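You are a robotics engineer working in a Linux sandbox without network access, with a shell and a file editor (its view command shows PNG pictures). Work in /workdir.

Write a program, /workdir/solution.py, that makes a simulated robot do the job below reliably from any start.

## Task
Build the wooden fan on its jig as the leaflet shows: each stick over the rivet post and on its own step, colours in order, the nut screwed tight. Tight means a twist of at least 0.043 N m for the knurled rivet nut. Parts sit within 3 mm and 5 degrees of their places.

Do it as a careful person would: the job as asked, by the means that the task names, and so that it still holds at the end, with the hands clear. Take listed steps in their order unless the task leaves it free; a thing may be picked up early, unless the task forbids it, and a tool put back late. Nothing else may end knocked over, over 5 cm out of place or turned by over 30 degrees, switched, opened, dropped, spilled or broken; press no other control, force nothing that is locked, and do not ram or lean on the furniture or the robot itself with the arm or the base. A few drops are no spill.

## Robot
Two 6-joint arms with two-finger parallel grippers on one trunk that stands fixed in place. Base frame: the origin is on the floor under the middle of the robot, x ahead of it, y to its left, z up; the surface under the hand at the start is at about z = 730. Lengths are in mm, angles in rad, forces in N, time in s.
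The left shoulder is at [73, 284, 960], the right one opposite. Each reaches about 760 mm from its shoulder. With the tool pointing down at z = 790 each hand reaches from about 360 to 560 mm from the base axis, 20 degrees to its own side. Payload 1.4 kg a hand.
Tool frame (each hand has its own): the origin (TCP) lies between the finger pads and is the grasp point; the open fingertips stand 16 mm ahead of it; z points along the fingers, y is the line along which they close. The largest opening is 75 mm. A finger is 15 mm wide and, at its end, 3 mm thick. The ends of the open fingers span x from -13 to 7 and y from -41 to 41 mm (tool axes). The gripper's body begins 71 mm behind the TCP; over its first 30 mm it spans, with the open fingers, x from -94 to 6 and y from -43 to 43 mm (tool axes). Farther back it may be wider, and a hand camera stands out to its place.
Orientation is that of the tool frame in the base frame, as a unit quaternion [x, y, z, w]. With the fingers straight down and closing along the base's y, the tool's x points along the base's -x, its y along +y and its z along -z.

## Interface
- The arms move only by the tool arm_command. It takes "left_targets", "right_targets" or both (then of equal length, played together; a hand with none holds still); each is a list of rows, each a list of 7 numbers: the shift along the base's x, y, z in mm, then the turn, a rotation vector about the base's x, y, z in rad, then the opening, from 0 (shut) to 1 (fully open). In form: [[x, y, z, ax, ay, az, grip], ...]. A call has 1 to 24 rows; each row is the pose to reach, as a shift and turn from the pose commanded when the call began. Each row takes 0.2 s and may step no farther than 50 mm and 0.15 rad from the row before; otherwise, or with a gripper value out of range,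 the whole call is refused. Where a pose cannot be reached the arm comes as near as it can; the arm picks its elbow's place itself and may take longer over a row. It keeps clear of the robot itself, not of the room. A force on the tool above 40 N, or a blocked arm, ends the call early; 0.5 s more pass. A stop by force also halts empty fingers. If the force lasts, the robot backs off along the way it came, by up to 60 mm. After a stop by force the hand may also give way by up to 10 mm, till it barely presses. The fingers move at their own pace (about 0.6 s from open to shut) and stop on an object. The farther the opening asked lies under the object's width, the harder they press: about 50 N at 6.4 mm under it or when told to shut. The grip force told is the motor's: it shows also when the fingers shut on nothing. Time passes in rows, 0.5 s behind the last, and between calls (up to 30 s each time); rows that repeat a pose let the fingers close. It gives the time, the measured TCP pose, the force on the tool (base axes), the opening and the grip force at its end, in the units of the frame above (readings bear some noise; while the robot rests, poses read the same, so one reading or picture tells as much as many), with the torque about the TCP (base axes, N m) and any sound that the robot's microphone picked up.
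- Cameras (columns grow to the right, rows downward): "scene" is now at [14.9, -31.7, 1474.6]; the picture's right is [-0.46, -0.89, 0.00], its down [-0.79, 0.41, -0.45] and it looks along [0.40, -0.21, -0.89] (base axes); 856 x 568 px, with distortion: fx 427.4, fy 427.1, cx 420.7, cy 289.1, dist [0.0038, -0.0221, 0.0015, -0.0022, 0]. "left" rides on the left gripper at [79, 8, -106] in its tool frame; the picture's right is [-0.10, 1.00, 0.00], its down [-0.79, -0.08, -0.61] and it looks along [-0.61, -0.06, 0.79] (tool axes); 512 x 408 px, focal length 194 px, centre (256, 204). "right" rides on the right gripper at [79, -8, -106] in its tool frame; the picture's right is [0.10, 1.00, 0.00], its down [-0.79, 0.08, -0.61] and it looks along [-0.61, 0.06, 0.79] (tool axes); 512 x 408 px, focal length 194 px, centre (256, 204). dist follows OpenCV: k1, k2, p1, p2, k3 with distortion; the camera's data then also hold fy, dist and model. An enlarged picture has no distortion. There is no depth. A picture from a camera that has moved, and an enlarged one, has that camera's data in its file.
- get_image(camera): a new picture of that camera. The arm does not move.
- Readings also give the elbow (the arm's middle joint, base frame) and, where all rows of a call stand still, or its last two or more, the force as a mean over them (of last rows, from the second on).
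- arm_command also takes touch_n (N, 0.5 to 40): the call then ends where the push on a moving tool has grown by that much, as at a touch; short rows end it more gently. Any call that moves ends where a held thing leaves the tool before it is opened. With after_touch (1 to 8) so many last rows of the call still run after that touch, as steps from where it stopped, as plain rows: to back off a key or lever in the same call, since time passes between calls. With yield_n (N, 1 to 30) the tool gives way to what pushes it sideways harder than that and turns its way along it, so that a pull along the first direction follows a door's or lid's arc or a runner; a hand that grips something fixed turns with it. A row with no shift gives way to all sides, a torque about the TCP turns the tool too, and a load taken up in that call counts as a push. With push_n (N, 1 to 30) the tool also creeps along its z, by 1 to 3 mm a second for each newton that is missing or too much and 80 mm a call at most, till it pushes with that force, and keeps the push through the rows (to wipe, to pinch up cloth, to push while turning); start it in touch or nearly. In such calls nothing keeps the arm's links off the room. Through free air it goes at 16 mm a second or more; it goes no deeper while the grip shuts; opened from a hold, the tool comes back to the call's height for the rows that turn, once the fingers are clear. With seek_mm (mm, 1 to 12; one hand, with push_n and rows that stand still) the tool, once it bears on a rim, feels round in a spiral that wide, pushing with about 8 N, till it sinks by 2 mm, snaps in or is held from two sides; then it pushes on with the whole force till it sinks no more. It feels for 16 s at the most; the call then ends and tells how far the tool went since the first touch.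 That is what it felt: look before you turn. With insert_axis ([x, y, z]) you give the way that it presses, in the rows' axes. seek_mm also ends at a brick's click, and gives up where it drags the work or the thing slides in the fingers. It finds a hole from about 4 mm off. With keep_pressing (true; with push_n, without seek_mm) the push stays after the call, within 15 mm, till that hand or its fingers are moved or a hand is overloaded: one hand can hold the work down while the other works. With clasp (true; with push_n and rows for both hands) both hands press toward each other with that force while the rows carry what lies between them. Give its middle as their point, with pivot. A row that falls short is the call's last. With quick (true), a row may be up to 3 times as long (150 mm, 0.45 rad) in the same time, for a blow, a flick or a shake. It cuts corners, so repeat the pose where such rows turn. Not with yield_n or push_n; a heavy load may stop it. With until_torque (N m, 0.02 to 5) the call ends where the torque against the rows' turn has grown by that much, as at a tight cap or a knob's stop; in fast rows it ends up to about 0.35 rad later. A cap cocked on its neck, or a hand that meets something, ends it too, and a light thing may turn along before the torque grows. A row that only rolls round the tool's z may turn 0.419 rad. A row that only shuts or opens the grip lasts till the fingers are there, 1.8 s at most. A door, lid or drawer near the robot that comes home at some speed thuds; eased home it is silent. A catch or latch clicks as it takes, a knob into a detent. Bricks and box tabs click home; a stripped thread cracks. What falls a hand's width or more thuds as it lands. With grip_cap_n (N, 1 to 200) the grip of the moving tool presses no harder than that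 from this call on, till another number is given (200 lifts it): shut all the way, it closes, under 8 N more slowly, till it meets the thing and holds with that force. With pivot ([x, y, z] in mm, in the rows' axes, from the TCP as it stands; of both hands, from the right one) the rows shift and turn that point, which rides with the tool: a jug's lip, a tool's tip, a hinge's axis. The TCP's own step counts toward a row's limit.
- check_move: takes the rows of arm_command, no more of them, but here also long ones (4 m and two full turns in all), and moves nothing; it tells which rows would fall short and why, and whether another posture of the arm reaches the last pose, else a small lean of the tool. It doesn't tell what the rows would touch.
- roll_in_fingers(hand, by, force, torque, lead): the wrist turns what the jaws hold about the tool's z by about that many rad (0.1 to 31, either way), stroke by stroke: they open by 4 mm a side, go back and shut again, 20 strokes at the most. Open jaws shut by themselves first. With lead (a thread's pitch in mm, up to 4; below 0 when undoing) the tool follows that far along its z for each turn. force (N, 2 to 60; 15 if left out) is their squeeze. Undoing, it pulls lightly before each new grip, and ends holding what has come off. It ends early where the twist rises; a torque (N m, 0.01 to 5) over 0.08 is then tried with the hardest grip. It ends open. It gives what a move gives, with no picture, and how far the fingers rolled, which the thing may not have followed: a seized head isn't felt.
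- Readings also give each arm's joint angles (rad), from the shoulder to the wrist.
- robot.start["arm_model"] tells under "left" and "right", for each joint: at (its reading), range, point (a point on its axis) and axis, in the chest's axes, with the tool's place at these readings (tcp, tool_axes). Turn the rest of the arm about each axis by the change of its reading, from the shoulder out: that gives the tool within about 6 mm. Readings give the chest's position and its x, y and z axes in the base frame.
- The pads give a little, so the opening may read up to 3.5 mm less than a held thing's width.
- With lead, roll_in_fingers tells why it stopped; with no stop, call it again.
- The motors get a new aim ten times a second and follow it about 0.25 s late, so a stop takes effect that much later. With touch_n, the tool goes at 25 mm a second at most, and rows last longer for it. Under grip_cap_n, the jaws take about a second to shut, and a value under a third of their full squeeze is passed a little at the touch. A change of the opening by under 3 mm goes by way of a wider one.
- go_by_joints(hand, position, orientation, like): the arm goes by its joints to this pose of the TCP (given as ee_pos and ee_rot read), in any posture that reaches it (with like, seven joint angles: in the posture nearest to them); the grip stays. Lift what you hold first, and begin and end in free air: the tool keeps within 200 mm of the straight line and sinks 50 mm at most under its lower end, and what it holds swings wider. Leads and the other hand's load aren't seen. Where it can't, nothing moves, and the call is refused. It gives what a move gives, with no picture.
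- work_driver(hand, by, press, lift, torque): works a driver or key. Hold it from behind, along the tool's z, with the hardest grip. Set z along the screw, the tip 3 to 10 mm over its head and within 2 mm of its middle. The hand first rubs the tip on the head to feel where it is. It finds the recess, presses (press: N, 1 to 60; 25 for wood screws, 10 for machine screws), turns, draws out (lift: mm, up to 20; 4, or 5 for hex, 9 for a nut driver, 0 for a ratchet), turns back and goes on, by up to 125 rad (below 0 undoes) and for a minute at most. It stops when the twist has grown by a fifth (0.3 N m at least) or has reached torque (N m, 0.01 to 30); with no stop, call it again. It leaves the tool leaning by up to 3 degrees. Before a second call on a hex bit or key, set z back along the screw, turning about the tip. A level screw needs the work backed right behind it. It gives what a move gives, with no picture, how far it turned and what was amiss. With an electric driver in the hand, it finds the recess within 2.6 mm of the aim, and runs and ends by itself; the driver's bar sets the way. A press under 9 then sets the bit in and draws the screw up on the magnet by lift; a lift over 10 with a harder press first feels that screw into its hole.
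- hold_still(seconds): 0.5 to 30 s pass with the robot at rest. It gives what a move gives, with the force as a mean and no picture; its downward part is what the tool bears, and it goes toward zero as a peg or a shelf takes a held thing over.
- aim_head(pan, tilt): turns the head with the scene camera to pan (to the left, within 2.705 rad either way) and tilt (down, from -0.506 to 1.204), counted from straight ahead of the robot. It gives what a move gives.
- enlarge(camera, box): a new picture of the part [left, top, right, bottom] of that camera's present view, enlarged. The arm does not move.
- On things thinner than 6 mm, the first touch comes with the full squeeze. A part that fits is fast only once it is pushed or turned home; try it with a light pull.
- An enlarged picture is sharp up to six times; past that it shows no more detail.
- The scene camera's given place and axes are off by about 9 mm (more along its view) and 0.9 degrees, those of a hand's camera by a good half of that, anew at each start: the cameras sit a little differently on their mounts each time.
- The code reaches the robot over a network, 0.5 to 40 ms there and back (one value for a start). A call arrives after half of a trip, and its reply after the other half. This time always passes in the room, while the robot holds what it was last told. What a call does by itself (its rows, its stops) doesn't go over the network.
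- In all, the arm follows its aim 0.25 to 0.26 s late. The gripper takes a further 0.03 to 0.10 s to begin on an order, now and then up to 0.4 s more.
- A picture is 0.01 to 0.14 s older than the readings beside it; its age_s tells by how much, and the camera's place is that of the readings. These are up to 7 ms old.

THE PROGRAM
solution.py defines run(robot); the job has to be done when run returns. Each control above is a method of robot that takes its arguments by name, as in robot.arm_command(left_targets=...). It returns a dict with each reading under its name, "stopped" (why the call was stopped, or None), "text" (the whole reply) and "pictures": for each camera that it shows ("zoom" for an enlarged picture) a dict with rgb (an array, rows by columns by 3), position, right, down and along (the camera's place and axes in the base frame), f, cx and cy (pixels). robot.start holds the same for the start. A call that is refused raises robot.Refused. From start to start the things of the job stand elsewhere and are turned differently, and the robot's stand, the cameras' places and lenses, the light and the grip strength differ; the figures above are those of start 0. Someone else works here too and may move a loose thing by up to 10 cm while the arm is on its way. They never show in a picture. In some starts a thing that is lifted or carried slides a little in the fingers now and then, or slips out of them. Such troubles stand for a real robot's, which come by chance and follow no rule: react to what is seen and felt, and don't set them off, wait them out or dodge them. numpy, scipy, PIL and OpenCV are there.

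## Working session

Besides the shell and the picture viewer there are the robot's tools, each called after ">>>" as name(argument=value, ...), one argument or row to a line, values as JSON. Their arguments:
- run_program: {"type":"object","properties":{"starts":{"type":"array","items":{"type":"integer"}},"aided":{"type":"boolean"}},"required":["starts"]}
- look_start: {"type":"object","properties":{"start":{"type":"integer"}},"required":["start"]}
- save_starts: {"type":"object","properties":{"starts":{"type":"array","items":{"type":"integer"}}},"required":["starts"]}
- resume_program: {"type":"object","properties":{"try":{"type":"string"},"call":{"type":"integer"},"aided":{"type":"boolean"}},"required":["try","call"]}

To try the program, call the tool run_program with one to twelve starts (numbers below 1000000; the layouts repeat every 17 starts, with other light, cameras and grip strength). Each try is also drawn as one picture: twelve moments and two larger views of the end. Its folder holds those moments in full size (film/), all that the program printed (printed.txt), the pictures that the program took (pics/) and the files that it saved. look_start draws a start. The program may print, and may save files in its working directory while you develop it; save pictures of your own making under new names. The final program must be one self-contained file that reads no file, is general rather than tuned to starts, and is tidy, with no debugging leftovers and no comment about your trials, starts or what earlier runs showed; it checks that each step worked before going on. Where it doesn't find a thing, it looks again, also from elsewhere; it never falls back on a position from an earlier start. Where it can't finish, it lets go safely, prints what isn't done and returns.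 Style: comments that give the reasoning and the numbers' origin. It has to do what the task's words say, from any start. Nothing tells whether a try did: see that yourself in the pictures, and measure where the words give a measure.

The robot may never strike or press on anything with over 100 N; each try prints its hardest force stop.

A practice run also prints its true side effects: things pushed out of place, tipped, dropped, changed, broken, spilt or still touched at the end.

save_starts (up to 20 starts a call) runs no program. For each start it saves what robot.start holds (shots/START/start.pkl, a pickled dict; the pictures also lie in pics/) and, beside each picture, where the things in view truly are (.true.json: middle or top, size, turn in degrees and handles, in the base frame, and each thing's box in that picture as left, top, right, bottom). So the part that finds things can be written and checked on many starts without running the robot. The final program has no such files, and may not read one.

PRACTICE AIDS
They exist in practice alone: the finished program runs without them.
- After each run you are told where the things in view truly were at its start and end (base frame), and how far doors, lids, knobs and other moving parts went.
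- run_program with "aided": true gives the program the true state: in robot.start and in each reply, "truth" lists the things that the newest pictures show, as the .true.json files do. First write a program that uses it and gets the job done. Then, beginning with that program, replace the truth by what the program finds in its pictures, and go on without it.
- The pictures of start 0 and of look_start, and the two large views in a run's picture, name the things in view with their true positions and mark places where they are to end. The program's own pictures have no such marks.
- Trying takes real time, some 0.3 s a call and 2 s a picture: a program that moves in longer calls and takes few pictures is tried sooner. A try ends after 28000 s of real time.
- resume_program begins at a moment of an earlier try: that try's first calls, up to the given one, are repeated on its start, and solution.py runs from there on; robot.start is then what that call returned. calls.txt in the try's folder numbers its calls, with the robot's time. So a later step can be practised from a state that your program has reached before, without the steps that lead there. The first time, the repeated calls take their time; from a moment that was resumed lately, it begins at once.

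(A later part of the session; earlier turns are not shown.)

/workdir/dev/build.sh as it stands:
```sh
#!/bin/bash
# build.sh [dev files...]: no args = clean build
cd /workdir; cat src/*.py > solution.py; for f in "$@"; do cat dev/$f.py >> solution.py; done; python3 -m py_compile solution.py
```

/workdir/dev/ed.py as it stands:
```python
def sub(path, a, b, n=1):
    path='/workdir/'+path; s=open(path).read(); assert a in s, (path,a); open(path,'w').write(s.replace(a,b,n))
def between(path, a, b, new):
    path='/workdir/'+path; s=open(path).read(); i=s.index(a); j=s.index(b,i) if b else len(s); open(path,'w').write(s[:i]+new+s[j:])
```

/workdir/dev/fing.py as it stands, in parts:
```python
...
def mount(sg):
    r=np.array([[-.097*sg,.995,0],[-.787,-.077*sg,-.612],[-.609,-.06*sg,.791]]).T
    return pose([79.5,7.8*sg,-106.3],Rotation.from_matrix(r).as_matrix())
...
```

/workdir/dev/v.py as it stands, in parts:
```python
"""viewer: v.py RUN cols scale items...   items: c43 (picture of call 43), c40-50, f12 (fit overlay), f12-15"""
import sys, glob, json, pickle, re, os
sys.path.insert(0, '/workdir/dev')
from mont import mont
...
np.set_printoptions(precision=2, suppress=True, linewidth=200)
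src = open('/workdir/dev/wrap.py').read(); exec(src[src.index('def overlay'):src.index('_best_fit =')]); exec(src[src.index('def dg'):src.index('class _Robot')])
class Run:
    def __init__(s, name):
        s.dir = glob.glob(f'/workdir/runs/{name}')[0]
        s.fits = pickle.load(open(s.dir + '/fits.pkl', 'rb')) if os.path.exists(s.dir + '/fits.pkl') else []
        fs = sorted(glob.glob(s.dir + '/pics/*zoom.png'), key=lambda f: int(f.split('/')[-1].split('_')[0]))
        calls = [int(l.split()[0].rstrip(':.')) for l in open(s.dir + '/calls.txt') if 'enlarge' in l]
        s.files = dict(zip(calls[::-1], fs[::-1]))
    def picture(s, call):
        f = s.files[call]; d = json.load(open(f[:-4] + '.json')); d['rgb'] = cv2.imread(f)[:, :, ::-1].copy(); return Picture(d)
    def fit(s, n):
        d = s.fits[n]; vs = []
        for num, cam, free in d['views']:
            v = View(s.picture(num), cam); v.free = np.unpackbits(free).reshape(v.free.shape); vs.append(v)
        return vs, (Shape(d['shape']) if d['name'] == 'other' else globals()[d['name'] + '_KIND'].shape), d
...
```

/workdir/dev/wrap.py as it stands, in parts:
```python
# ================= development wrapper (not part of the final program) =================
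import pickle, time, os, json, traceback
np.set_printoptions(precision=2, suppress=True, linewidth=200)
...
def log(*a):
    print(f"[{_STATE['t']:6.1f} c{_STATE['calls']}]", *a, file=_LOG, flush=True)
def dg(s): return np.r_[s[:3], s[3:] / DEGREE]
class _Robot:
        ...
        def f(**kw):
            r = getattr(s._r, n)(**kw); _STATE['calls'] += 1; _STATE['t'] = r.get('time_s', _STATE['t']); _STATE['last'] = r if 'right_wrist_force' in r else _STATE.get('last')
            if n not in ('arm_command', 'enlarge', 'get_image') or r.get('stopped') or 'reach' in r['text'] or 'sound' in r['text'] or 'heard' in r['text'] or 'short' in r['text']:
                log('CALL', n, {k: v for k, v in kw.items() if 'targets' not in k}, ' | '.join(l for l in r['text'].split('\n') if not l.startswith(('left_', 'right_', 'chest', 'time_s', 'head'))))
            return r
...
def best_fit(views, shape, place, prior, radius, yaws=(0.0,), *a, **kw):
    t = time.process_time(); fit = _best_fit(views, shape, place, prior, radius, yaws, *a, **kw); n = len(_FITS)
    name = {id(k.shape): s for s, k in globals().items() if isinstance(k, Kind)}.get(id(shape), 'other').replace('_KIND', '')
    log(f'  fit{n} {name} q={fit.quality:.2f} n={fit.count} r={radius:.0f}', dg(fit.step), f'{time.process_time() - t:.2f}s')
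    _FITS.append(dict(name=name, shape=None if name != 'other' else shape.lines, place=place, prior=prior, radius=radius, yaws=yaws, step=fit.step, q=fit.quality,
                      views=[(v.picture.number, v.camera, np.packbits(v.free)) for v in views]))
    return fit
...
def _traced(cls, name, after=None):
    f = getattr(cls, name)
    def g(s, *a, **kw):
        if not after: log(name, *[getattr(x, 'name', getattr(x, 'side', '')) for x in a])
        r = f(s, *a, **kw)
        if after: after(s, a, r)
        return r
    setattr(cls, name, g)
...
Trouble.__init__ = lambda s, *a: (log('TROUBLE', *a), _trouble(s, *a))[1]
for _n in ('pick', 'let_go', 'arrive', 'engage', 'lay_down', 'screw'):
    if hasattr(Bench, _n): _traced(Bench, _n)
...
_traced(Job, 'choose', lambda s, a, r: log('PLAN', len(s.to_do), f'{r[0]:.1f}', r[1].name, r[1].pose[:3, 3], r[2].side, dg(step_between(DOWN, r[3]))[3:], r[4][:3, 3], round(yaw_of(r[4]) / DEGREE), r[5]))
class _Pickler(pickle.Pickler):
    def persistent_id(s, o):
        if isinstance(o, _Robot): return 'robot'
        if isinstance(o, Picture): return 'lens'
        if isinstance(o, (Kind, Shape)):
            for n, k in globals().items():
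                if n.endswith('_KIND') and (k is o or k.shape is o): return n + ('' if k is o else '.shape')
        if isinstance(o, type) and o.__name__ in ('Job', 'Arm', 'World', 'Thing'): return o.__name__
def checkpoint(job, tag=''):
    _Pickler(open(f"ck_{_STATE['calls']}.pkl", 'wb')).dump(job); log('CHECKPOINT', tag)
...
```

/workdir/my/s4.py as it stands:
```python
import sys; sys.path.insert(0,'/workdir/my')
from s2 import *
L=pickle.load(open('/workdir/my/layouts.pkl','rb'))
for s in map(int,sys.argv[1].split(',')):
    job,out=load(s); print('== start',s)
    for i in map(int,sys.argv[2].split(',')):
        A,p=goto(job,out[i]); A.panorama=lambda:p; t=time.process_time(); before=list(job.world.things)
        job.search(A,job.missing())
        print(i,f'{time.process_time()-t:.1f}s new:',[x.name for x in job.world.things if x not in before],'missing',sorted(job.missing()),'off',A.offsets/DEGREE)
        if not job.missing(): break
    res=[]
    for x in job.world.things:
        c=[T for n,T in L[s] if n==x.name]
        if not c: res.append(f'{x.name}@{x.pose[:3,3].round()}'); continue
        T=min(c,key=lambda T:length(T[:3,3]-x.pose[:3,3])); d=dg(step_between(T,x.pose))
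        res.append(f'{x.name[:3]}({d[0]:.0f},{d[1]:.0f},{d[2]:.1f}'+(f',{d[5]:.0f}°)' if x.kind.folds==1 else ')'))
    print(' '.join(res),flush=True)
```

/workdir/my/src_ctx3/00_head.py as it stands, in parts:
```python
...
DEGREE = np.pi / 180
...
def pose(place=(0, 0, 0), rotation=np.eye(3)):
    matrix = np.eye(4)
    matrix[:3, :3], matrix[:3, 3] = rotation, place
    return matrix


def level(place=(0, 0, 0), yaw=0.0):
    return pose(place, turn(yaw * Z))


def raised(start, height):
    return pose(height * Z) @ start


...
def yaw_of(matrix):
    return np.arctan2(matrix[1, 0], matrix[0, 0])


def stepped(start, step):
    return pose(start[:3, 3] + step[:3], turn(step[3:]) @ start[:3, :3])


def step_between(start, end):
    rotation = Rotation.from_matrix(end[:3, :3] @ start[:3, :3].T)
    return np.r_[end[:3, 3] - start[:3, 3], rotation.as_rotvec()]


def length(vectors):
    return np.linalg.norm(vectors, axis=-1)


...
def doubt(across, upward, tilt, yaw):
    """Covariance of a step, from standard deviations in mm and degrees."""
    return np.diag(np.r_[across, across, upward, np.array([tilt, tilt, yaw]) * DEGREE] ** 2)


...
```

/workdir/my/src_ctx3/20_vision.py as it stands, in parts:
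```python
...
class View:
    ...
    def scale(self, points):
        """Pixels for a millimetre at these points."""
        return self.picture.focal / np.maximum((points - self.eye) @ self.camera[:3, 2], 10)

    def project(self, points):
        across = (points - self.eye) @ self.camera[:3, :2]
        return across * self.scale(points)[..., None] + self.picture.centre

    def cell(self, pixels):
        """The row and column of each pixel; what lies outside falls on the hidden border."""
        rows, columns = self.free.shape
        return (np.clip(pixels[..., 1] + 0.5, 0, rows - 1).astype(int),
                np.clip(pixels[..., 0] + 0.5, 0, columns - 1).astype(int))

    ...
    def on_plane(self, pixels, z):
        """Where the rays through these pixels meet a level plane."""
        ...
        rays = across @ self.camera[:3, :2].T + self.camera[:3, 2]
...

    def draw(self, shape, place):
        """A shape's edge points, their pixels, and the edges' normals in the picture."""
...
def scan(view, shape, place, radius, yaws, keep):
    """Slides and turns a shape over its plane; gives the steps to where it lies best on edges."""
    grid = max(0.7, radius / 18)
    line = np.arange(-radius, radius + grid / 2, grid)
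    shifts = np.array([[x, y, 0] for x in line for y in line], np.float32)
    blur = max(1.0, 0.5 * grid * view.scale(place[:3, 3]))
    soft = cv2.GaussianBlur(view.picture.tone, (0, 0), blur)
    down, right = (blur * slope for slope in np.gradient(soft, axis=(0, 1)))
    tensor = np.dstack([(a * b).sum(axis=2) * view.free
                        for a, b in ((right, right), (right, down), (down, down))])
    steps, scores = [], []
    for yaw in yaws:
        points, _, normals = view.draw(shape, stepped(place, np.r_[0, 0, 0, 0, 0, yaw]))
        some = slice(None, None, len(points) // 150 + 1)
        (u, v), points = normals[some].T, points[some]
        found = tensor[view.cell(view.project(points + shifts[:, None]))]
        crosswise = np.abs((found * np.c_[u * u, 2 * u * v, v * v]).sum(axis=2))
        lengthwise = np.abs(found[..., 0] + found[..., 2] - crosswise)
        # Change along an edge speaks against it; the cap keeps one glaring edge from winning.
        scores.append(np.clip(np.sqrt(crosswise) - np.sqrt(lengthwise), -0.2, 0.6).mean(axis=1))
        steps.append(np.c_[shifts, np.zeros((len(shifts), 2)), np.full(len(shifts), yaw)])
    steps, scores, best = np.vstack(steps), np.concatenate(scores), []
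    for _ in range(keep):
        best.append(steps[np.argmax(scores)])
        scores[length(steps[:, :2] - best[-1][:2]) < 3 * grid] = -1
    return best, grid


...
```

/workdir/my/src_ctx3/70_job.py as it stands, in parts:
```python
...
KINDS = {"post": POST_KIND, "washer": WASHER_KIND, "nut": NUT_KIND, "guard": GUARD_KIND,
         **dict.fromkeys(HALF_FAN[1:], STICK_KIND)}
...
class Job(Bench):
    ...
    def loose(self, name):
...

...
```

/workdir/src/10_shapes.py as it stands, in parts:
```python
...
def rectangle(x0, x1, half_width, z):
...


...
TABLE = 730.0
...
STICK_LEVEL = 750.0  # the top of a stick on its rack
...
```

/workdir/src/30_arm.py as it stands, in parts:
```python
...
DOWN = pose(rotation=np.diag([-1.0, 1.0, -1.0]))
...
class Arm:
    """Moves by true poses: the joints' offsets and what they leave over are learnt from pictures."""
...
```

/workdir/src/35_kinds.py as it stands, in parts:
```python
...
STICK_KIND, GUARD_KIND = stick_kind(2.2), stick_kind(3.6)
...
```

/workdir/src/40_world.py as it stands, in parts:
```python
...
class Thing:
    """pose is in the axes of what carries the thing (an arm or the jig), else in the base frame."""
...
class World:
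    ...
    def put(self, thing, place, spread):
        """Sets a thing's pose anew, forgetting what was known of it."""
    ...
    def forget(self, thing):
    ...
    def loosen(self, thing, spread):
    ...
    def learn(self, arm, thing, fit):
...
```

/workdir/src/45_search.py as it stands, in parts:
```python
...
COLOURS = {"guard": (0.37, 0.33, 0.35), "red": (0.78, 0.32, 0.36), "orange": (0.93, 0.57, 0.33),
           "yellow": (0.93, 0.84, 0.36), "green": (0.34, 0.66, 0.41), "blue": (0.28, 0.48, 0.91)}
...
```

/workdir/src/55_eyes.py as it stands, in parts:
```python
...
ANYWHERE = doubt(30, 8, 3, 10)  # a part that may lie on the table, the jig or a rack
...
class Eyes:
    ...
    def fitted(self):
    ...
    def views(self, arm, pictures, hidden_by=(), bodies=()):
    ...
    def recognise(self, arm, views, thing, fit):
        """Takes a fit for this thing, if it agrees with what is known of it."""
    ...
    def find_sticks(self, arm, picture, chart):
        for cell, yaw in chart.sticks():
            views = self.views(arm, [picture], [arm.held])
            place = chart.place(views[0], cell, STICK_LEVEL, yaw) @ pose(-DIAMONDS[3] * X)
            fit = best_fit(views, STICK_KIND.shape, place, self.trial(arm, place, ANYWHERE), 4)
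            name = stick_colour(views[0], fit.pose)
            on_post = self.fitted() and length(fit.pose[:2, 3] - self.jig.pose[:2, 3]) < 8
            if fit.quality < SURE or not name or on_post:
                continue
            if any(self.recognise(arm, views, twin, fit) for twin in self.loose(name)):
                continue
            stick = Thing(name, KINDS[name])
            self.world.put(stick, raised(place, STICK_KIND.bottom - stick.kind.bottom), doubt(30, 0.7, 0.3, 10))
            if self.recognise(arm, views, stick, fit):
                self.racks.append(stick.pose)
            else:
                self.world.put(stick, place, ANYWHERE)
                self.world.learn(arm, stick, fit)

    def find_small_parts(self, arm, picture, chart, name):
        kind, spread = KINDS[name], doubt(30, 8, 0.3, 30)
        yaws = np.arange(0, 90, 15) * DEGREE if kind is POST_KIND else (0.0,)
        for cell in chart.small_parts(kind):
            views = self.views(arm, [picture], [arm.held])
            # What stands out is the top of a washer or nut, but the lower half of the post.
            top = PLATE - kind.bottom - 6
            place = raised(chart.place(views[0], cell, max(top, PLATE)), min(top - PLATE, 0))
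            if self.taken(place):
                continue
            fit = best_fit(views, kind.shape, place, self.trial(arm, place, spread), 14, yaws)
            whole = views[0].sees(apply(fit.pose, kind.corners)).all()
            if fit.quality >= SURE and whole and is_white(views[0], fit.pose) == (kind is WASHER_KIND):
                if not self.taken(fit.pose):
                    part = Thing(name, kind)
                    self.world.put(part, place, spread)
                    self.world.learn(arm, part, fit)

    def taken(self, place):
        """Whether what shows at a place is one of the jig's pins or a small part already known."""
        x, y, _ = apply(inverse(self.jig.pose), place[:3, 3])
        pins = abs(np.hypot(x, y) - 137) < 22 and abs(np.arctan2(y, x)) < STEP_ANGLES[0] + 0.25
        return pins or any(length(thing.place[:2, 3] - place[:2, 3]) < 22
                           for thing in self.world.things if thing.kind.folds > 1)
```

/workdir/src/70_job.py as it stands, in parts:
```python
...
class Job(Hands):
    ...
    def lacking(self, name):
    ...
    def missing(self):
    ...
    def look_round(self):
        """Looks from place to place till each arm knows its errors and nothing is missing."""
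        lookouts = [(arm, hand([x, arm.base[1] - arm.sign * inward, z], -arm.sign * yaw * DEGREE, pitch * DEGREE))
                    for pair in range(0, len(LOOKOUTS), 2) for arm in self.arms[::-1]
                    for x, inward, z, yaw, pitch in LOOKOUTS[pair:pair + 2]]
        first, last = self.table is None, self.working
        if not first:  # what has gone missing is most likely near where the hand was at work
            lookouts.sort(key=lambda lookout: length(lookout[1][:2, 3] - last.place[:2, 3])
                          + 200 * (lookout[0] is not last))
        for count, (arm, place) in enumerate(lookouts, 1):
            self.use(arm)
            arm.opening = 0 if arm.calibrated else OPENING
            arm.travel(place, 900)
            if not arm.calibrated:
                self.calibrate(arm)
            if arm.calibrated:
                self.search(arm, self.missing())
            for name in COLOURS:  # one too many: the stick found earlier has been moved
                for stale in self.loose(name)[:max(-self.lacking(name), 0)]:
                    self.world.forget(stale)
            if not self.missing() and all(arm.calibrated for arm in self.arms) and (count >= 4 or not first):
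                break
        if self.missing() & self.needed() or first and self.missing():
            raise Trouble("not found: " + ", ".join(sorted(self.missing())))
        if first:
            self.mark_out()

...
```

```bash
cd /workdir && cat > /tmp/e.py <<'EOF'
import sys; sys.path.insert(0,'/workdir/dev')
from ed import *
between('src/55_eyes.py','''            if any(self.recognise(arm, views, twin, fit) for twin in self.loose(name)):''','''    def find_small_parts(''','''            if any(self.recognise(arm, views, twin, fit) for twin in self.loose(name)):
                continue
            for twin in self.loose(name):
                if length(twin.pose[:2, 3] - fit.pose[:2, 3]) < 30:
                    self.world.forget(twin)
            stick = Thing(name, KINDS[name])
            self.world.put(stick, raised(place, STICK_KIND.bottom - stick.kind.bottom), doubt(30, 0.7, 0.3, 10))
            if self.recognise(arm, views, stick, fit):
                self.racks.append(stick.pose)
            else:
                self.world.put(stick, place, ANYWHERE)
                self.world.learn(arm, stick, fit)

''')
between('src/55_eyes.py','''                if not self.taken(fit.pose):''','''    def taken(''','''                # From afar, the size of so small a thing tells its distance poorly.
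                z = np.clip(fit.pose[2, 3] + kind.bottom, TABLE, STICK_LEVEL - 2) - kind.bottom
                place = level(views[0].on_plane(views[0].project(fit.pose[:3, 3]), z), yaw_of(fit.pose))
                if not self.taken(place):
                    self.world.put(Thing(name, kind), place, doubt(6, 5, 0.3, 5))

''')
between('src/70_job.py','''            for name in COLOURS:  # one too many''','''            if not self.missing() and all(''','''            for name in COLOURS:
                if self.lacking(name) < 0:  # the one known nearest to the newest has been moved there
                    *older, newest = self.loose(name)
                    self.world.forget(min(older or [newest], key=lambda old: length((old.pose - newest.pose)[:3, 3])))
''')
between('dev/wrap.py','''for _n in ('pick',''','''class _Pickler''','''for _n in ('pick', 'let_go', 'arrive', 'engage', 'lay_down', 'start_nut', 'tighten'): _traced(Hands, _n)
for _n in ('look_round', 'withdraw', 'put_aside', 'leave'): _traced(Job, _n)
_traced(Hands, 'miss', lambda s, a, r: log('  MISS', dg(r)))
_traced(Hands, 'see_held', lambda s, a, r: log('  in hand', dg(step_between(DOWN, a[0].held.pose)), a[0].width))
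_traced(Hands, 'see_post', lambda s, a, r: log('  post', r))
_traced(Hands, 'offset', lambda s, a, r: log('OFFSET', a[1].name, None if r is None else dg(r), a[1].pose[2, 3]))
_traced(Eyes, 'calibrate', lambda s, a, r: log('CAL', a[0].side, a[0].calibrated, a[0].mount[:3, 3]))
_traced(Eyes, 'search', lambda s, a, r: log('SEARCHED', a[0].side, a[0].place[:3, 3], 'missing', sorted(s.missing()), [(t.name, t.pose[:3, 3].round().tolist()) for t in s.world.things if t.kind.folds > 1 and not t.carrier]))
_traced(Arm, 'swing', lambda s, a, r: log('  swing', round(a[2] / DEGREE), round(a[3] / DEGREE), 'twist', s.twist, 'w', s.width, 'F', _STATE['last'][s.side + '_wrist_force'], 'miss', dg(step_between(a[0] @ level(yaw=a[3]) @ a[1], s.place))))
_traced(Job, 'choose', lambda s, a, r: log('PLAN', len(s.to_do), f'{r[0]:.1f}', r[1].name, r[1].pose[:3, 3], r[2].side, dg(step_between(DOWN, r[3]))[3:], r[4][:3, 3], round(yaw_of(r[4]) / DEGREE), r[5]))
_advance = Job.advance
def _adv(s, n):
    checkpoint(s, f'fitted {len(s.fitted())} setbacks {n}'); _advance(s, n)
Job.advance = _adv
_panorama = Arm.panorama
def _pano(s):
    p = _panorama(s); cv2.imwrite(f'pano{p.number}.jpg', np.clip(p.rgb[:, :, ::-1], 0, 255).astype(np.uint8), [cv2.IMWRITE_JPEG_QUALITY, 96])
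    json.dump(dict(f=float(p.focal), cx=float(p.centre[0] + .5), cy=float(p.centre[1] + .5)), open(f'pano{p.number}.json', 'w')); return p
Arm.panorama = _pano
''')
sub('dev/wrap.py',"views=[(v.picture.number, v.camera, np.packbits(v.free)) for v in views]))","views=[(v.picture.number, v.camera, zlib.compress(np.packbits(v.free).tobytes())) for v in views]))")
sub('dev/wrap.py',"import pickle, time,","import zlib, pickle, time,")
sub('dev/v.py',"v.free = np.unpackbits(free).reshape(v.free.shape)","v.free = np.unpackbits(np.frombuffer(zlib.decompress(free), np.uint8) if isinstance(free, bytes) else free).reshape(v.free.shape)")
sub('dev/v.py',"import sys, glob,","import zlib, sys, glob,")
sub('dev/v.py',"""        s.files = dict(zip(calls[::-1], fs[::-1]))
""","""        s.files = dict(zip(calls[::-1], fs[::-1]))
        s.files.update({int(f.split('pano')[-1][:-4]): f for f in glob.glob(s.dir + '/pano*.jpg')})
""")
EOF
python3 /tmp/e.py && dev/build.sh wrap && (timeout 560 python3 my/s4.py 0 2,1,5,6,0,3,4,7 > /tmp/a.txt 2>&1 &) ; timeout 560 python3 my/s4.py 3 2,1,5,6,0,3,4,7 > /tmp/b.txt 2>&1; sleep 5; tail -n1 /tmp/a.txt /tmp/b.txt; df -h /workdir | tail -1; du -sh runs; free -g | head -2
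```

```text
==> /tmp/a.txt <==
ora(-1,3,0.3,0°) ora(1,1,-0.3,0°) blu(0,2,0.1,0°) red(0,2,0.3,1°) gua(-0,2,0.1,1°) gre(-1,3,-0.2,0°) yel(-0,3,0.4,0°) gre(-0,3,0.2,1°) jig(0,2,-0.2,0°) pos(-13,-7,0.0) was(6,-3,-0.5) was(-27,2,-1.3) red(-0,2,-0.0,-0°) blu(-0,2,0.2,0°) gua(-1,2,0.0,0°) yel(-0,3,-0.2,0°) nut(3,6,4.5)

==> /tmp/b.txt <==
ora(4,5,-0.0,1°) blu(3,6,-0.0,1°) red(3,7,-0.1,1°) gua(3,8,-0.2,1°) gre(2,9,-0.1,1°) jig(-2,6,-0.5,1°) was(8,4,-0.5) ora(-7,5,0.4,1°) red(-7,6,0.1,1°) blu(-7,7,0.0,1°) gua(-7,8,-0.3,1°) yel(-8,8,0.1,1°) gre(-8,9,-0.2,1°) was(-6,4,-3.6) pos(-8,6,0.0) yel(2,8,0.2,1°) nut@[ 183. -185.  757.]
/dev/vda        252G  2.9G   79G   4% /
981M	runs
               total        used        free      shared  buff/cache   available
Mem:               3           0           3           0           0           3
```

```bash
cd /workdir && cat > /tmp/e.py <<'EOF'
import sys; sys.path.insert(0,'/workdir/dev')
from ed import *
between('src/55_eyes.py','''                # From afar, the size of so''','''    def taken(''','''                # From afar, the size of so small a thing tells its distance poorly.
                z = np.clip(fit.pose[2, 3] + kind.bottom, TABLE, STICK_LEVEL - 2) - kind.bottom
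                way = views[0].on_plane(views[0].project(fit.pose[:3, 3]), z) - fit.pose[:3, 3]
                if not self.taken(pose(way) @ fit.pose):
                    part = Thing(name, kind)
                    self.world.put(part, place, spread)
                    self.world.learn(arm, part, fit)
                    part.pose = pose(way) @ part.pose
                    self.world.loosen(part, doubt(4, 5, 0.01, 3))

''')
between('src/20_vision.py','''    blur = max(1.0, 0.5 * grid''','''        crosswise = np.abs(''','''    drawn = [view.draw(shape, stepped(place, np.r_[0, 0, 0, 0, 0, yaw])) for yaw in yaws]
    reached = np.vstack([points for points, _, _ in drawn]) + radius * rectangle(-1, 1, 1, 0)[:, None]
    rows, columns = view.cell(view.project(reached))
    top, left = max(rows.min() - 20, 0), max(columns.min() - 20, 0)
    window = np.s_[top:rows.max() + 20, left:columns.max() + 20]
    blur = max(1.0, 0.5 * grid * view.scale(place[:3, 3]))
    soft = cv2.GaussianBlur(view.picture.tone[window], (0, 0), blur)
    down, right = (np.float32(blur) * slope for slope in np.gradient(soft, axis=(0, 1)))
    tensor = np.zeros(view.picture.tone.shape, np.float32)
    tensor[window] = np.dstack([(a * b).sum(axis=2) * view.free[window]
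                                for a, b in ((right, right), (right, down), (down, down))])
    steps, scores = [], []
    for yaw, (points, _, normals) in zip(yaws, drawn):
        some = slice(None, None, len(points) // 150 + 1)
        (u, v), points = normals[some].T, points[some]
        found = tensor[view.cell(view.project(points + shifts[:, None]))]
''')
sub('src/20_vision.py',"top, left = max(rows.min() - 20, 0), max(columns.min() - 20, 0)\n    window = np.s_[top:rows.max() + 20, left:columns.max() + 20]","window = tuple(slice(max(at.min() - 20, 0), at.max() + 20) for at in view.cell(view.project(reached)))")
sub('src/20_vision.py',"    rows, columns = view.cell(view.project(reached))\n","")
EOF
python3 /tmp/e.py && dev/build.sh wrap && cat >> my/s4.py <<'EOF'
import resource; print('maxrss MB', resource.getrusage(resource.RUSAGE_SELF).ru_maxrss/1024)
EOF
(timeout 560 python3 my/s4.py 0,9 2,1,5,6,0,3,4,7 > /tmp/a.txt 2>&1 &) ; timeout 560 python3 my/s4.py 3,13 2,1,5,6,0,3,4,7 > /tmp/b.txt 2>&1; sleep 5; cut -c1-60 /tmp/a.txt | head -8; grep -h -e '^ora' -e maxrss -e Error /tmp/a.txt /tmp/b.txt
```

```text
== start 0
2 3.2s new: ['orange', 'red', 'orange', 'blue', 'blue', 'gua
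1 2.4s new: ['washer'] missing ['nut'] off [ 0.54 -0.25  0.3
5 1.4s new: ['red', 'blue', 'guard', 'yellow'] missing ['nut
6 1.6s new: [] missing ['nut'] off [ 0.67 -2.42  1.93 -4.38 
0 1.3s new: [] missing ['nut'] off [-1.35  1.18 -1.44  2.72 
3 1.7s new: ['nut'] missing [] off [-0.99  1.18 -1.34  2.5  
ora(-1,2,0.3,0°) ora(-0,1,-0.4,0°) blu(-0,1,0.1,0°) red(-1,1
ora(-1,2,0.3,0°) ora(-0,1,-0.4,0°) blu(-0,1,0.1,0°) red(-1,1,0.3,0°) gua(-1,2,0.1,0°) gre(-0,2,-0.1,0°) yel(-1,2,0.4,0°) gre(-1,2,0.2,0°) jig(0,1,-0.2,-0°) pos(-0,2,-0.3) was(-0,2,-0.8) was(0,2,-1.1) red(0,2,0.0,-0°) blu(0,1,0.2,-0°) gua(-0,2,-0.0,0°) yel(0,2,-0.2,-0°) nut(2,6,4.3)
ora(-9,-1,0.4,0°) blu(-9,-1,0.0,0°) red(-9,-0,-0.1,0°) gua(-9,-0,-0.2,0°) jig(-11,-0,-0.4,1°) was(-7,-3,-5.1) yel(-9,0,-0.1,0°) gre(-9,0,-0.2,0°) nut@[ 633. -266.  749.] ora(-15,0,-0.1,1°) red(-15,1,0.0,1°) blu(-15,1,-0.1,1°) gua(-16,1,-0.2,1°) pos(-17,0,0.1) was(-15,-1,-2.1) yel(-16,2,0.1,1°) gre(-16,2,-0.1,1°)
maxrss MB 341.03515625
ora(4,5,-0.1,1°) blu(3,6,-0.1,1°) red(3,7,-0.1,1°) gua(3,8,-0.2,1°) gre(2,9,-0.1,1°) jig(-2,6,-0.5,1°) was(7,5,-0.3) ora(-7,5,0.4,1°) red(-7,6,0.1,1°) blu(-7,7,0.0,1°) gua(-7,8,-0.2,1°) yel(-7,8,0.1,1°) gre(-7,9,-0.1,1°) was(-6,5,-3.7) pos(-8,7,0.0) yel(2,8,0.1,1°) nut@[ 183. -184.  757.]
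ora(-11,-1,0.4,-1°) blu(-11,-1,0.2,-1°) red(-11,-2,0.1,-1°) gua(-11,-2,0.0,-1°) yel(-11,-3,-0.1,-1°) gre(-11,-4,-0.1,-1°) jig(-7,-3,-0.6,-1°) nut@[320. -89. 744.] ora(0,-1,0.1,-1°) red(0,-2,0.2,-1°) blu(0,-3,0.2,-1°) gua(-0,-4,0.1,-1°) was(0,-1,0.1) yel(-0,-5,0.1,-1°) gre(-0,-6,-0.0,-1°) pos(1,-2,-0.1) was(-12,-1,-2.7)
maxrss MB 357.84765625
```

>>> run_program(
  starts=[102,103,104,105,108,109,113,115],
)

```text
start 102: the program ran to its end; ended at 783 s after 1926 calls; force stops 0; side effects: none; picture: runs/026_start102/film.png
truly, at the start (base frame, mm): fan jig middle [395.0, -225.0, 755.0], turned -90.0 degrees; rivet post middle [223.0, -229.0, 756.0], turned 2.0 degrees; pearl washer middle [255.0, 130.0, 750.0], turned -90.0 degrees; pearl washer middle [272.0, -588.0, 750.0], turned -86.0 degrees; fan guard stick middle [443.0, -520.0, 750.0], turned -86.0 degrees; red fan stick middle [347.0, 74.0, 749.0], turned -90.0 degrees; orange fan stick middle [318.0, -529.0, 749.0], turned -86.0 degrees; yellow fan stick middle [473.0, 74.0, 749.0], turned -90.0 degrees; green fan stick middle [527.0, -513.0, 749.0], turned -86.0 degrees; blue fan stick middle [389.0, 74.0, 749.0], turned -90.0 degrees; blue fan stick middle [360.0, -526.0, 749.0], turned -86.0 degrees; green fan stick middle [515.0, 74.0, 749.0], turned -90.0 degrees; yellow fan stick middle [485.0, -517.0, 749.0], turned -86.0 degrees; orange fan stick middle [305.0, 74.0, 749.0], turned -90.0 degrees; red fan stick middle [401.0, -523.0, 749.0], turned -86.0 degrees; fan guard stick middle [431.0, 74.0, 750.0], turned -90.0 degrees
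truly, at the end (base frame, mm): fan jig middle [395.0, -225.0, 755.0], turned -90.0 degrees; rivet post middle [342.0, -257.0, 748.0], turned -15.0 degrees; fan guard stick middle [443.0, -520.0, 750.0], turned -86.0 degrees; red fan stick middle [347.0, 74.0, 749.0], turned -90.0 degrees; orange fan stick middle [318.0, -529.0, 749.0], turned -86.0 degrees; yellow fan stick middle [473.0, 74.0, 749.0], turned -90.0 degrees; green fan stick middle [527.0, -513.0, 749.0], turned -86.0 degrees; blue fan stick middle [389.0, 74.0, 749.0], turned -90.0 degrees; blue fan stick middle [360.0, -526.0, 749.0], turned -86.0 degrees; green fan stick middle [515.0, 74.0, 749.0], turned -90.0 degrees; yellow fan stick middle [485.0, -517.0, 749.0], turned -86.0 degrees; orange fan stick middle [305.0, 74.0, 749.0], turned -90.0 degrees; red fan stick middle [401.0, -523.0, 749.0], turned -86.0 degrees; fan guard stick middle [431.0, 74.0, 750.0], turned -90.0 degrees; knurled rivet nut middle [207.0, -411.0, 737.0], turned 161.0 degrees; washer board middle [397.0, -523.0, 742.0], turned -86.0 degrees
Setback: the right arm fell short: stopped in row 12 (right hand): the held thing left the tool; the commanded pose is now the measured one.
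Setback: not found: post.
Setback: not found: post.
Setback: not found: post.
Setback: not found: post.
Setback: not found: post.
Setback: not found: post.
Setback: not found: post.
Setback: not found: post.
Not done: fit the post, fit the washer, fit the guard, fit the red, fit the orange, fit the yellow, fit the green, fit the blue, fit the blue, fit the green, fit the yellow, fit the orange, fit the red, fit the guard, fit the washer, fit the nut, tighten the nut.

start 103: the program ran to its end; ended at 648 s after 1518 calls; force stops 0; side effects: none; picture: runs/026_start103/film.png
truly, at the start (base frame, mm): fan jig middle [395.0, -75.0, 755.0], turned -90.0 degrees; rivet post middle [288.0, 415.0, 756.0], turned 174.0 degrees; pearl washer middle [255.0, 280.0, 750.0], turned -90.0 degrees; pearl washer middle [255.0, -416.0, 750.0], turned -99.0 degrees; fan guard stick middle [437.0, -388.0, 750.0], turned -99.0 degrees; red fan stick middle [347.0, 224.0, 749.0], turned -90.0 degrees; orange fan stick middle [313.0, -369.0, 749.0], turned -99.0 degrees; yellow fan stick middle [473.0, 224.0, 749.0], turned -90.0 degrees; green fan stick middle [520.0, -401.0, 749.0], turned -99.0 degrees; blue fan stick middle [389.0, 224.0, 749.0], turned -90.0 degrees; blue fan stick middle [354.0, -375.0, 749.0], turned -99.0 degrees; green fan stick middle [515.0, 224.0, 749.0], turned -90.0 degrees; yellow fan stick middle [479.0, -394.0, 749.0], turned -99.0 degrees; orange fan stick middle [305.0, 224.0, 749.0], turned -90.0 degrees; red fan stick middle [396.0, -382.0, 749.0], turned -99.0 degrees; fan guard stick middle [431.0, 224.0, 750.0], turned -90.0 degrees
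truly, at the end (base frame, mm): fan jig middle [395.0, -75.0, 755.0], turned -90.0 degrees; rivet post middle [337.0, -64.0, 745.0], turned 119.0 degrees; pearl washer middle [313.0, -78.0, 748.0], turned -47.0 degrees; pearl washer middle [255.0, -416.0, 750.0], turned -99.0 degrees; fan guard stick middle [437.0, -388.0, 750.0], turned -99.0 degrees; red fan stick middle [347.0, 224.0, 749.0], turned -90.0 degrees; orange fan stick middle [313.0, -369.0, 749.0], turned -99.0 degrees; yellow fan stick middle [473.0, 224.0, 749.0], turned -90.0 degrees; green fan stick middle [520.0, -401.0, 749.0], turned -99.0 degrees; blue fan stick middle [389.0, 224.0, 749.0], turned -90.0 degrees; blue fan stick middle [354.0, -375.0, 749.0], turned -99.0 degrees; green fan stick middle [515.0, 224.0, 749.0], turned -90.0 degrees; yellow fan stick middle [479.0, -394.0, 749.0], turned -99.0 degrees; orange fan stick middle [305.0, 224.0, 749.0], turned -90.0 degrees; red fan stick middle [396.0, -382.0, 749.0], turned -99.0 degrees; fan guard stick middle [431.0, 224.0, 750.0], turned -90.0 degrees
Setback: the post is not seen in its socket.
Setback: the post is not seen in its socket.
Setback: the washer is not where it was.
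Setback: not found: washer.
Setback: not found: washer.
Setback: not found: washer.
Setback: not found: washer.
Setback: not found: washer.
Setback: not found: washer.
Not done: fit the washer, fit the guard, fit the red, fit the orange, fit the yellow, fit the green, fit the blue, fit the blue, fit the green, fit the yellow, fit the orange, fit the red, fit the guard, fit the washer, fit the nut, tighten the nut.

start 104: the program ran to its end; ended at 788 s after 1943 calls; force stops 0; side effects: none; picture: runs/026_start104/film.png
truly, at the start (base frame, mm): fan jig middle [495.0, -25.0, 755.0], turned -90.0 degrees; rivet post middle [550.0, 433.0, 756.0], turned 70.0 degrees; pearl washer middle [355.0, 330.0, 750.0], turned -90.0 degrees; pearl washer middle [351.0, -373.0, 750.0], turned -89.0 degrees; fan guard stick middle [526.0, -316.0, 750.0], turned -89.0 degrees; red fan stick middle [447.0, 274.0, 749.0], turned -90.0 degrees; orange fan stick middle [400.0, -318.0, 749.0], turned -89.0 degrees; yellow fan stick middle [573.0, 274.0, 749.0], turned -90.0 degrees; green fan stick middle [610.0, -314.0, 749.0], turned -89.0 degrees; blue fan stick middle [489.0, 274.0, 749.0], turned -90.0 degrees; blue fan stick middle [442.0, -317.0, 749.0], turned -89.0 degrees; green fan stick middle [615.0, 274.0, 749.0], turned -90.0 degrees; yellow fan stick middle [568.0, -315.0, 749.0], turned -89.0 degrees; orange fan stick middle [405.0, 274.0, 749.0], turned -90.0 degrees; red fan stick middle [484.0, -317.0, 749.0], turned -89.0 degrees; fan guard stick middle [531.0, 274.0, 750.0], turned -90.0 degrees
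truly, at the end (base frame, mm): fan jig middle [495.0, -25.0, 755.0], turned -90.0 degrees; rivet post middle [433.0, -10.0, 745.0], turned -48.0 degrees; pearl washer middle [416.0, -48.0, 749.0], turned 115.0 degrees; pearl washer middle [351.0, -373.0, 750.0], turned -89.0 degrees; fan guard stick middle [526.0, -316.0, 750.0], turned -89.0 degrees; red fan stick middle [447.0, 274.0, 749.0], turned -90.0 degrees; orange fan stick middle [400.0, -318.0, 749.0], turned -89.0 degrees; yellow fan stick middle [573.0, 274.0, 749.0], turned -90.0 degrees; green fan stick middle [610.0, -314.0, 749.0], turned -89.0 degrees; blue fan stick middle [489.0, 274.0, 749.0], turned -90.0 degrees; blue fan stick middle [442.0, -317.0, 749.0], turned -89.0 degrees; green fan stick middle [615.0, 274.0, 749.0], turned -90.0 degrees; yellow fan stick middle [568.0, -315.0, 749.0], turned -89.0 degrees; orange fan stick middle [405.0, 274.0, 749.0], turned -90.0 degrees; red fan stick middle [484.0, -317.0, 749.0], turned -89.0 degrees; fan guard stick middle [531.0, 274.0, 750.0], turned -90.0 degrees
Setback: the washer is not where it was.
Setback: not found: washer.
Setback: not found: washer.
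Setback: not found: washer.
Setback: not found: washer.
Setback: not found: washer.
Setback: not found: washer.
Setback: not found: washer.
Setback: not found: washer.
Not done: fit the washer, fit the guard, fit the red, fit the orange, fit the yellow, fit the green, fit the blue, fit the blue, fit the green, fit the yellow, fit the orange, fit the red, fit the guard, fit the washer, fit the nut, tighten the nut.

start 105: the program ran to its end; ended at 771 s after 619 calls; force stops 0; side effects: none; picture: runs/026_start105/film.png
truly, at the start (base frame, mm): fan jig middle [335.0, 89.0, 755.0], turned -179.0 degrees; rivet post middle [419.0, 545.0, 756.0], turned 45.0 degrees; pearl washer middle [255.0, 430.0, 750.0], turned -90.0 degrees; pearl washer middle [273.0, -261.0, 750.0], turned -84.0 degrees; fan guard stick middle [442.0, -188.0, 750.0], turned -84.0 degrees; red fan stick middle [347.0, 374.0, 749.0], turned -90.0 degrees; orange fan stick middle [317.0, -201.0, 749.0], turned -84.0 degrees; yellow fan stick middle [473.0, 374.0, 749.0], turned -90.0 degrees; green fan stick middle [526.0, -179.0, 749.0], turned -84.0 degrees; blue fan stick middle [389.0, 374.0, 749.0], turned -90.0 degrees; blue fan stick middle [359.0, -197.0, 749.0], turned -84.0 degrees; green fan stick middle [515.0, 374.0, 749.0], turned -90.0 degrees; yellow fan stick middle [484.0, -183.0, 749.0], turned -84.0 degrees; orange fan stick middle [305.0, 374.0, 749.0], turned -90.0 degrees; red fan stick middle [400.0, -192.0, 749.0], turned -84.0 degrees; fan guard stick middle [431.0, 374.0, 750.0], turned -90.0 degrees
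truly, at the end (base frame, mm): fan jig middle [335.0, 91.0, 755.0], turned -179.0 degrees; rivet post middle [333.0, 169.0, 760.0], turned 1.0 degrees; pearl washer middle [255.0, 430.0, 750.0], turned -90.0 degrees; fan guard stick middle [408.0, 141.0, 748.0], turned -20.0 degrees; red fan stick middle [347.0, 374.0, 749.0], turned -90.0 degrees; orange fan stick middle [317.0, -201.0, 749.0], turned -84.0 degrees; yellow fan stick middle [473.0, 374.0, 749.0], turned -90.0 degrees; green fan stick middle [526.0, -179.0, 749.0], turned -84.0 degrees; blue fan stick middle [389.0, 374.0, 749.0], turned -90.0 degrees; blue fan stick middle [359.0, -197.0, 749.0], turned -84.0 degrees; green fan stick middle [515.0, 374.0, 749.0], turned -90.0 degrees; yellow fan stick middle [484.0, -183.0, 749.0], turned -84.0 degrees; orange fan stick middle [305.0, 374.0, 749.0], turned -90.0 degrees; red fan stick middle [400.0, -192.0, 749.0], turned -84.0 degrees; fan guard stick middle [431.0, 374.0, 750.0], turned -90.0 degrees; knurled rivet nut middle [178.0, -205.0, 737.0], turned 150.0 degrees
Setback: the post does not go in.
Setback: the post does not go in.
Setback: the red is not where it was.
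Setback: the red is not where it was.
Setback: the red is not where it was.
Setback: the red is not where it was.
Setback: the red is not where it was.
Setback: the red is not where it was.
Setback: the red is not where it was.
Setback: the red is not where it was.
Setback: the red is not where it was.
Not done: fit the red, fit the orange, fit the yellow, fit the green, fit the blue, fit the blue, fit the green, fit the yellow, fit the orange, fit the red, fit the guard, fit the washer, fit the nut, tighten the nut.

start 108: the program ran to its end; ended at 798 s after 1962 calls; force stops 0; side effects: none; picture: runs/026_start108/film.png
truly, at the start (base frame, mm): fan jig middle [450.0, 37.0, 755.0], turned -5.0 degrees; rivet post middle [325.0, 468.0, 756.0], turned -91.0 degrees; pearl washer middle [355.0, 380.0, 750.0], turned -90.0 degrees; pearl washer middle [336.0, -348.0, 750.0], turned -93.0 degrees; fan guard stick middle [514.0, -303.0, 750.0], turned -93.0 degrees; red fan stick middle [447.0, 324.0, 749.0], turned -90.0 degrees; orange fan stick middle [388.0, -297.0, 749.0], turned -93.0 degrees; yellow fan stick middle [573.0, 324.0, 749.0], turned -90.0 degrees; green fan stick middle [598.0, -307.0, 749.0], turned -93.0 degrees; blue fan stick middle [489.0, 324.0, 749.0], turned -90.0 degrees; blue fan stick middle [430.0, -299.0, 749.0], turned -93.0 degrees; green fan stick middle [615.0, 324.0, 749.0], turned -90.0 degrees; yellow fan stick middle [556.0, -305.0, 749.0], turned -93.0 degrees; orange fan stick middle [405.0, 324.0, 749.0], turned -90.0 degrees; red fan stick middle [472.0, -301.0, 749.0], turned -93.0 degrees; fan guard stick middle [531.0, 324.0, 750.0], turned -90.0 degrees
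truly, at the end (base frame, mm): fan jig middle [450.0, 37.0, 755.0], turned -5.0 degrees; rivet post middle [458.0, -24.0, 745.0], turned -43.0 degrees; pearl washer middle [438.0, -45.0, 749.0], turned 114.0 degrees; pearl washer middle [336.0, -348.0, 750.0], turned -93.0 degrees; fan guard stick middle [514.0, -303.0, 750.0], turned -93.0 degrees; red fan stick middle [447.0, 324.0, 749.0], turned -90.0 degrees; orange fan stick middle [388.0, -297.0, 749.0], turned -93.0 degrees; yellow fan stick middle [573.0, 324.0, 749.0], turned -90.0 degrees; green fan stick middle [598.0, -307.0, 749.0], turned -93.0 degrees; blue fan stick middle [489.0, 324.0, 749.0], turned -90.0 degrees; blue fan stick middle [430.0, -299.0, 749.0], turned -93.0 degrees; green fan stick middle [615.0, 324.0, 749.0], turned -90.0 degrees; yellow fan stick middle [556.0, -305.0, 749.0], turned -93.0 degrees; orange fan stick middle [405.0, 324.0, 749.0], turned -90.0 degrees; red fan stick middle [472.0, -301.0, 749.0], turned -93.0 degrees; fan guard stick middle [531.0, 324.0, 750.0], turned -90.0 degrees
Setback: the washer is not where it was.
Setback: not found: washer.
Setback: not found: washer.
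Setback: not found: washer.
Setback: not found: washer.
Setback: not found: washer.
Setback: not found: washer.
Setback: not found: washer.
Setback: not found: washer.
Not done: fit the washer, fit the guard, fit the red, fit the orange, fit the yellow, fit the green, fit the blue, fit the blue, fit the green, fit the yellow, fit the orange, fit the red, fit the guard, fit the washer, fit the nut, tighten the nut.

start 109: the program ran to its end; ended at 290 s after 287 calls; force stops 0; side effects: none; picture: runs/026_start109/film.png
truly, at the start (base frame, mm): fan jig middle [495.0, -25.0, 755.0], turned -90.0 degrees; rivet post middle [306.0, 129.0, 756.0], turned 171.0 degrees; pearl washer middle [358.0, 339.0, 750.0], turned -92.0 degrees; pearl washer middle [343.0, -406.0, 750.0], turned -95.0 degrees; fan guard stick middle [523.0, -367.0, 750.0], turned -95.0 degrees; red fan stick middle [448.0, 280.0, 749.0], turned -92.0 degrees; orange fan stick middle [398.0, -356.0, 749.0], turned -95.0 degrees; yellow fan stick middle [574.0, 275.0, 749.0], turned -92.0 degrees; green fan stick middle [607.0, -375.0, 749.0], turned -95.0 degrees; blue fan stick middle [490.0, 278.0, 749.0], turned -92.0 degrees; blue fan stick middle [439.0, -360.0, 749.0], turned -95.0 degrees; green fan stick middle [616.0, 273.0, 749.0], turned -92.0 degrees; yellow fan stick middle [565.0, -371.0, 749.0], turned -95.0 degrees; orange fan stick middle [406.0, 281.0, 749.0], turned -92.0 degrees; red fan stick middle [481.0, -364.0, 749.0], turned -95.0 degrees; fan guard stick middle [532.0, 277.0, 750.0], turned -92.0 degrees
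truly, at the end (base frame, mm): fan jig middle [495.0, -25.0, 755.0], turned -90.0 degrees; rivet post middle [434.0, -11.0, 745.0], turned -48.0 degrees; pearl washer middle [393.0, -44.0, 744.0], turned -54.0 degrees; pearl washer middle [343.0, -198.0, 732.0], turned -104.0 degrees; fan guard stick middle [523.0, -367.0, 750.0], turned -95.0 degrees; red fan stick middle [448.0, 280.0, 749.0], turned -92.0 degrees; orange fan stick middle [398.0, -356.0, 749.0], turned -95.0 degrees; yellow fan stick middle [574.0, 275.0, 749.0], turned -92.0 degrees; green fan stick middle [607.0, -375.0, 749.0], turned -95.0 degrees; blue fan stick middle [490.0, 278.0, 749.0], turned -92.0 degrees; blue fan stick middle [439.0, -360.0, 749.0], turned -95.0 degrees; green fan stick middle [616.0, 273.0, 749.0], turned -92.0 degrees; yellow fan stick middle [565.0, -371.0, 749.0], turned -95.0 degrees; orange fan stick middle [406.0, 281.0, 749.0], turned -92.0 degrees; red fan stick middle [481.0, -364.0, 749.0], turned -95.0 degrees; fan guard stick middle [532.0, 277.0, 750.0], turned -92.0 degrees
Setback: the post is not seen in its socket.
Setback: the washer is not where it was.
Setback: the post is not seen in its socket.
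Setback: the post is not seen in its socket.
Setback: the post is not seen in its socket.
Setback: the post is not seen in its socket.
Setback: the post is not seen in its socket.
Setback: the post is not seen in its socket.
Setback: the post is not seen in its socket.
Not done: fit the washer, fit the guard, fit the red, fit the orange, fit the yellow, fit the green, fit the blue, fit the blue, fit the green, fit the yellow, fit the orange, fit the red, fit the guard, fit the washer, fit the nut, tighten the nut.

start 113: the program ran to its end; ended at 922 s after 2111 calls; force stops 0; side effects: none; picture: runs/026_start113/film.png
truly, at the start (base frame, mm): fan jig middle [348.0, -218.0, 755.0], turned -96.0 degrees; rivet post middle [208.0, 122.0, 756.0], turned 85.0 degrees; pearl washer middle [255.0, 130.0, 750.0], turned -90.0 degrees; pearl washer middle [231.0, -612.0, 750.0], turned -91.0 degrees; fan guard stick middle [408.0, -560.0, 750.0], turned -91.0 degrees; red fan stick middle [347.0, 74.0, 749.0], turned -90.0 degrees; orange fan stick middle [282.0, -558.0, 749.0], turned -91.0 degrees; yellow fan stick middle [473.0, 74.0, 749.0], turned -90.0 degrees; green fan stick middle [492.0, -562.0, 749.0], turned -91.0 degrees; blue fan stick middle [389.0, 74.0, 749.0], turned -90.0 degrees; blue fan stick middle [324.0, -559.0, 749.0], turned -91.0 degrees; green fan stick middle [515.0, 74.0, 749.0], turned -90.0 degrees; yellow fan stick middle [450.0, -561.0, 749.0], turned -91.0 degrees; orange fan stick middle [305.0, 74.0, 749.0], turned -90.0 degrees; red fan stick middle [366.0, -559.0, 749.0], turned -91.0 degrees; fan guard stick middle [431.0, 74.0, 750.0], turned -90.0 degrees
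truly, at the end (base frame, mm): fan jig middle [348.0, -218.0, 755.0], turned -96.0 degrees; rivet post middle [208.0, 122.0, 756.0], turned 85.0 degrees; pearl washer middle [255.0, 130.0, 750.0], turned -90.0 degrees; pearl washer middle [231.0, -612.0, 750.0], turned -91.0 degrees; fan guard stick middle [408.0, -560.0, 750.0], turned -91.0 degrees; red fan stick middle [347.0, 74.0, 749.0], turned -90.0 degrees; orange fan stick middle [282.0, -558.0, 749.0], turned -91.0 degrees; yellow fan stick middle [473.0, 74.0, 749.0], turned -90.0 degrees; green fan stick middle [492.0, -562.0, 749.0], turned -91.0 degrees; blue fan stick middle [389.0, 74.0, 749.0], turned -90.0 degrees; blue fan stick middle [324.0, -559.0, 749.0], turned -91.0 degrees; green fan stick middle [515.0, 74.0, 749.0], turned -90.0 degrees; yellow fan stick middle [450.0, -561.0, 749.0], turned -91.0 degrees; orange fan stick middle [305.0, 74.0, 749.0], turned -90.0 degrees; red fan stick middle [366.0, -559.0, 749.0], turned -91.0 degrees; fan guard stick middle [431.0, 74.0, 750.0], turned -90.0 degrees
Setback: not found: nut.
Setback: not found: nut.
Setback: not found: nut.
Setback: not found: nut.
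Setback: not found: nut.
Setback: not found: nut.
Setback: not found: nut.
Setback: not found: nut.
Setback: not found: nut.
Not done: fit the post, fit the washer, fit the guard, fit the red, fit the orange, fit the yellow, fit the green, fit the blue, fit the blue, fit the green, fit the yellow, fit the orange, fit the red, fit the guard, fit the washer, fit the nut, tighten the nut.

start 115: the program ran to its end; ended at 793 s after 1803 calls; force stops 0; side effects: none; picture: runs/026_start115/film.png
truly, at the start (base frame, mm): fan jig middle [498.0, -145.0, 755.0], turned -91.0 degrees; rivet post middle [370.0, 308.0, 756.0], turned -106.0 degrees; pearl washer middle [305.0, 230.0, 750.0], turned -90.0 degrees; pearl washer middle [306.0, -497.0, 750.0], turned -94.0 degrees; fan guard stick middle [485.0, -454.0, 750.0], turned -94.0 degrees; red fan stick middle [397.0, 174.0, 749.0], turned -90.0 degrees; orange fan stick middle [359.0, -445.0, 749.0], turned -94.0 degrees; yellow fan stick middle [523.0, 174.0, 749.0], turned -90.0 degrees; green fan stick middle [569.0, -459.0, 749.0], turned -94.0 degrees; blue fan stick middle [439.0, 174.0, 749.0], turned -90.0 degrees; blue fan stick middle [401.0, -448.0, 749.0], turned -94.0 degrees; green fan stick middle [565.0, 174.0, 749.0], turned -90.0 degrees; yellow fan stick middle [527.0, -457.0, 749.0], turned -94.0 degrees; orange fan stick middle [355.0, 174.0, 749.0], turned -90.0 degrees; red fan stick middle [443.0, -451.0, 749.0], turned -94.0 degrees; fan guard stick middle [481.0, 174.0, 750.0], turned -90.0 degrees
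truly, at the end (base frame, mm): fan jig middle [498.0, -145.0, 755.0], turned -91.0 degrees; rivet post middle [420.0, -169.0, 745.0], turned 0.0 degrees; pearl washer middle [305.0, 230.0, 750.0], turned -90.0 degrees; pearl washer middle [306.0, -497.0, 750.0], turned -94.0 degrees; fan guard stick middle [485.0, -454.0, 750.0], turned -94.0 degrees; red fan stick middle [397.0, 174.0, 749.0], turned -90.0 degrees; orange fan stick middle [359.0, -445.0, 749.0], turned -94.0 degrees; yellow fan stick middle [523.0, 174.0, 749.0], turned -90.0 degrees; green fan stick middle [569.0, -459.0, 749.0], turned -94.0 degrees; blue fan stick middle [439.0, 174.0, 749.0], turned -90.0 degrees; blue fan stick middle [401.0, -448.0, 749.0], turned -94.0 degrees; green fan stick middle [565.0, 174.0, 749.0], turned -90.0 degrees; yellow fan stick middle [527.0, -457.0, 749.0], turned -94.0 degrees; orange fan stick middle [355.0, 174.0, 749.0], turned -90.0 degrees; red fan stick middle [443.0, -451.0, 749.0], turned -94.0 degrees; fan guard stick middle [481.0, 174.0, 750.0], turned -90.0 degrees
Setback: the right arm does not reach there.
Setback: the post is not where it was.
Setback: not found: post.
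Setback: not found: post.
Setback: not found: post.
Setback: not found: post.
Setback: not found: post.
Setback: not found: post.
Setback: not found: post.
Not done: fit the post, fit the washer, fit the guard, fit the red, fit the orange, fit the yellow, fit the green, fit the blue, fit the blue, fit the green, fit the yellow, fit the orange, fit the red, fit the guard, fit the washer, fit the nut, tighten the nut.
```

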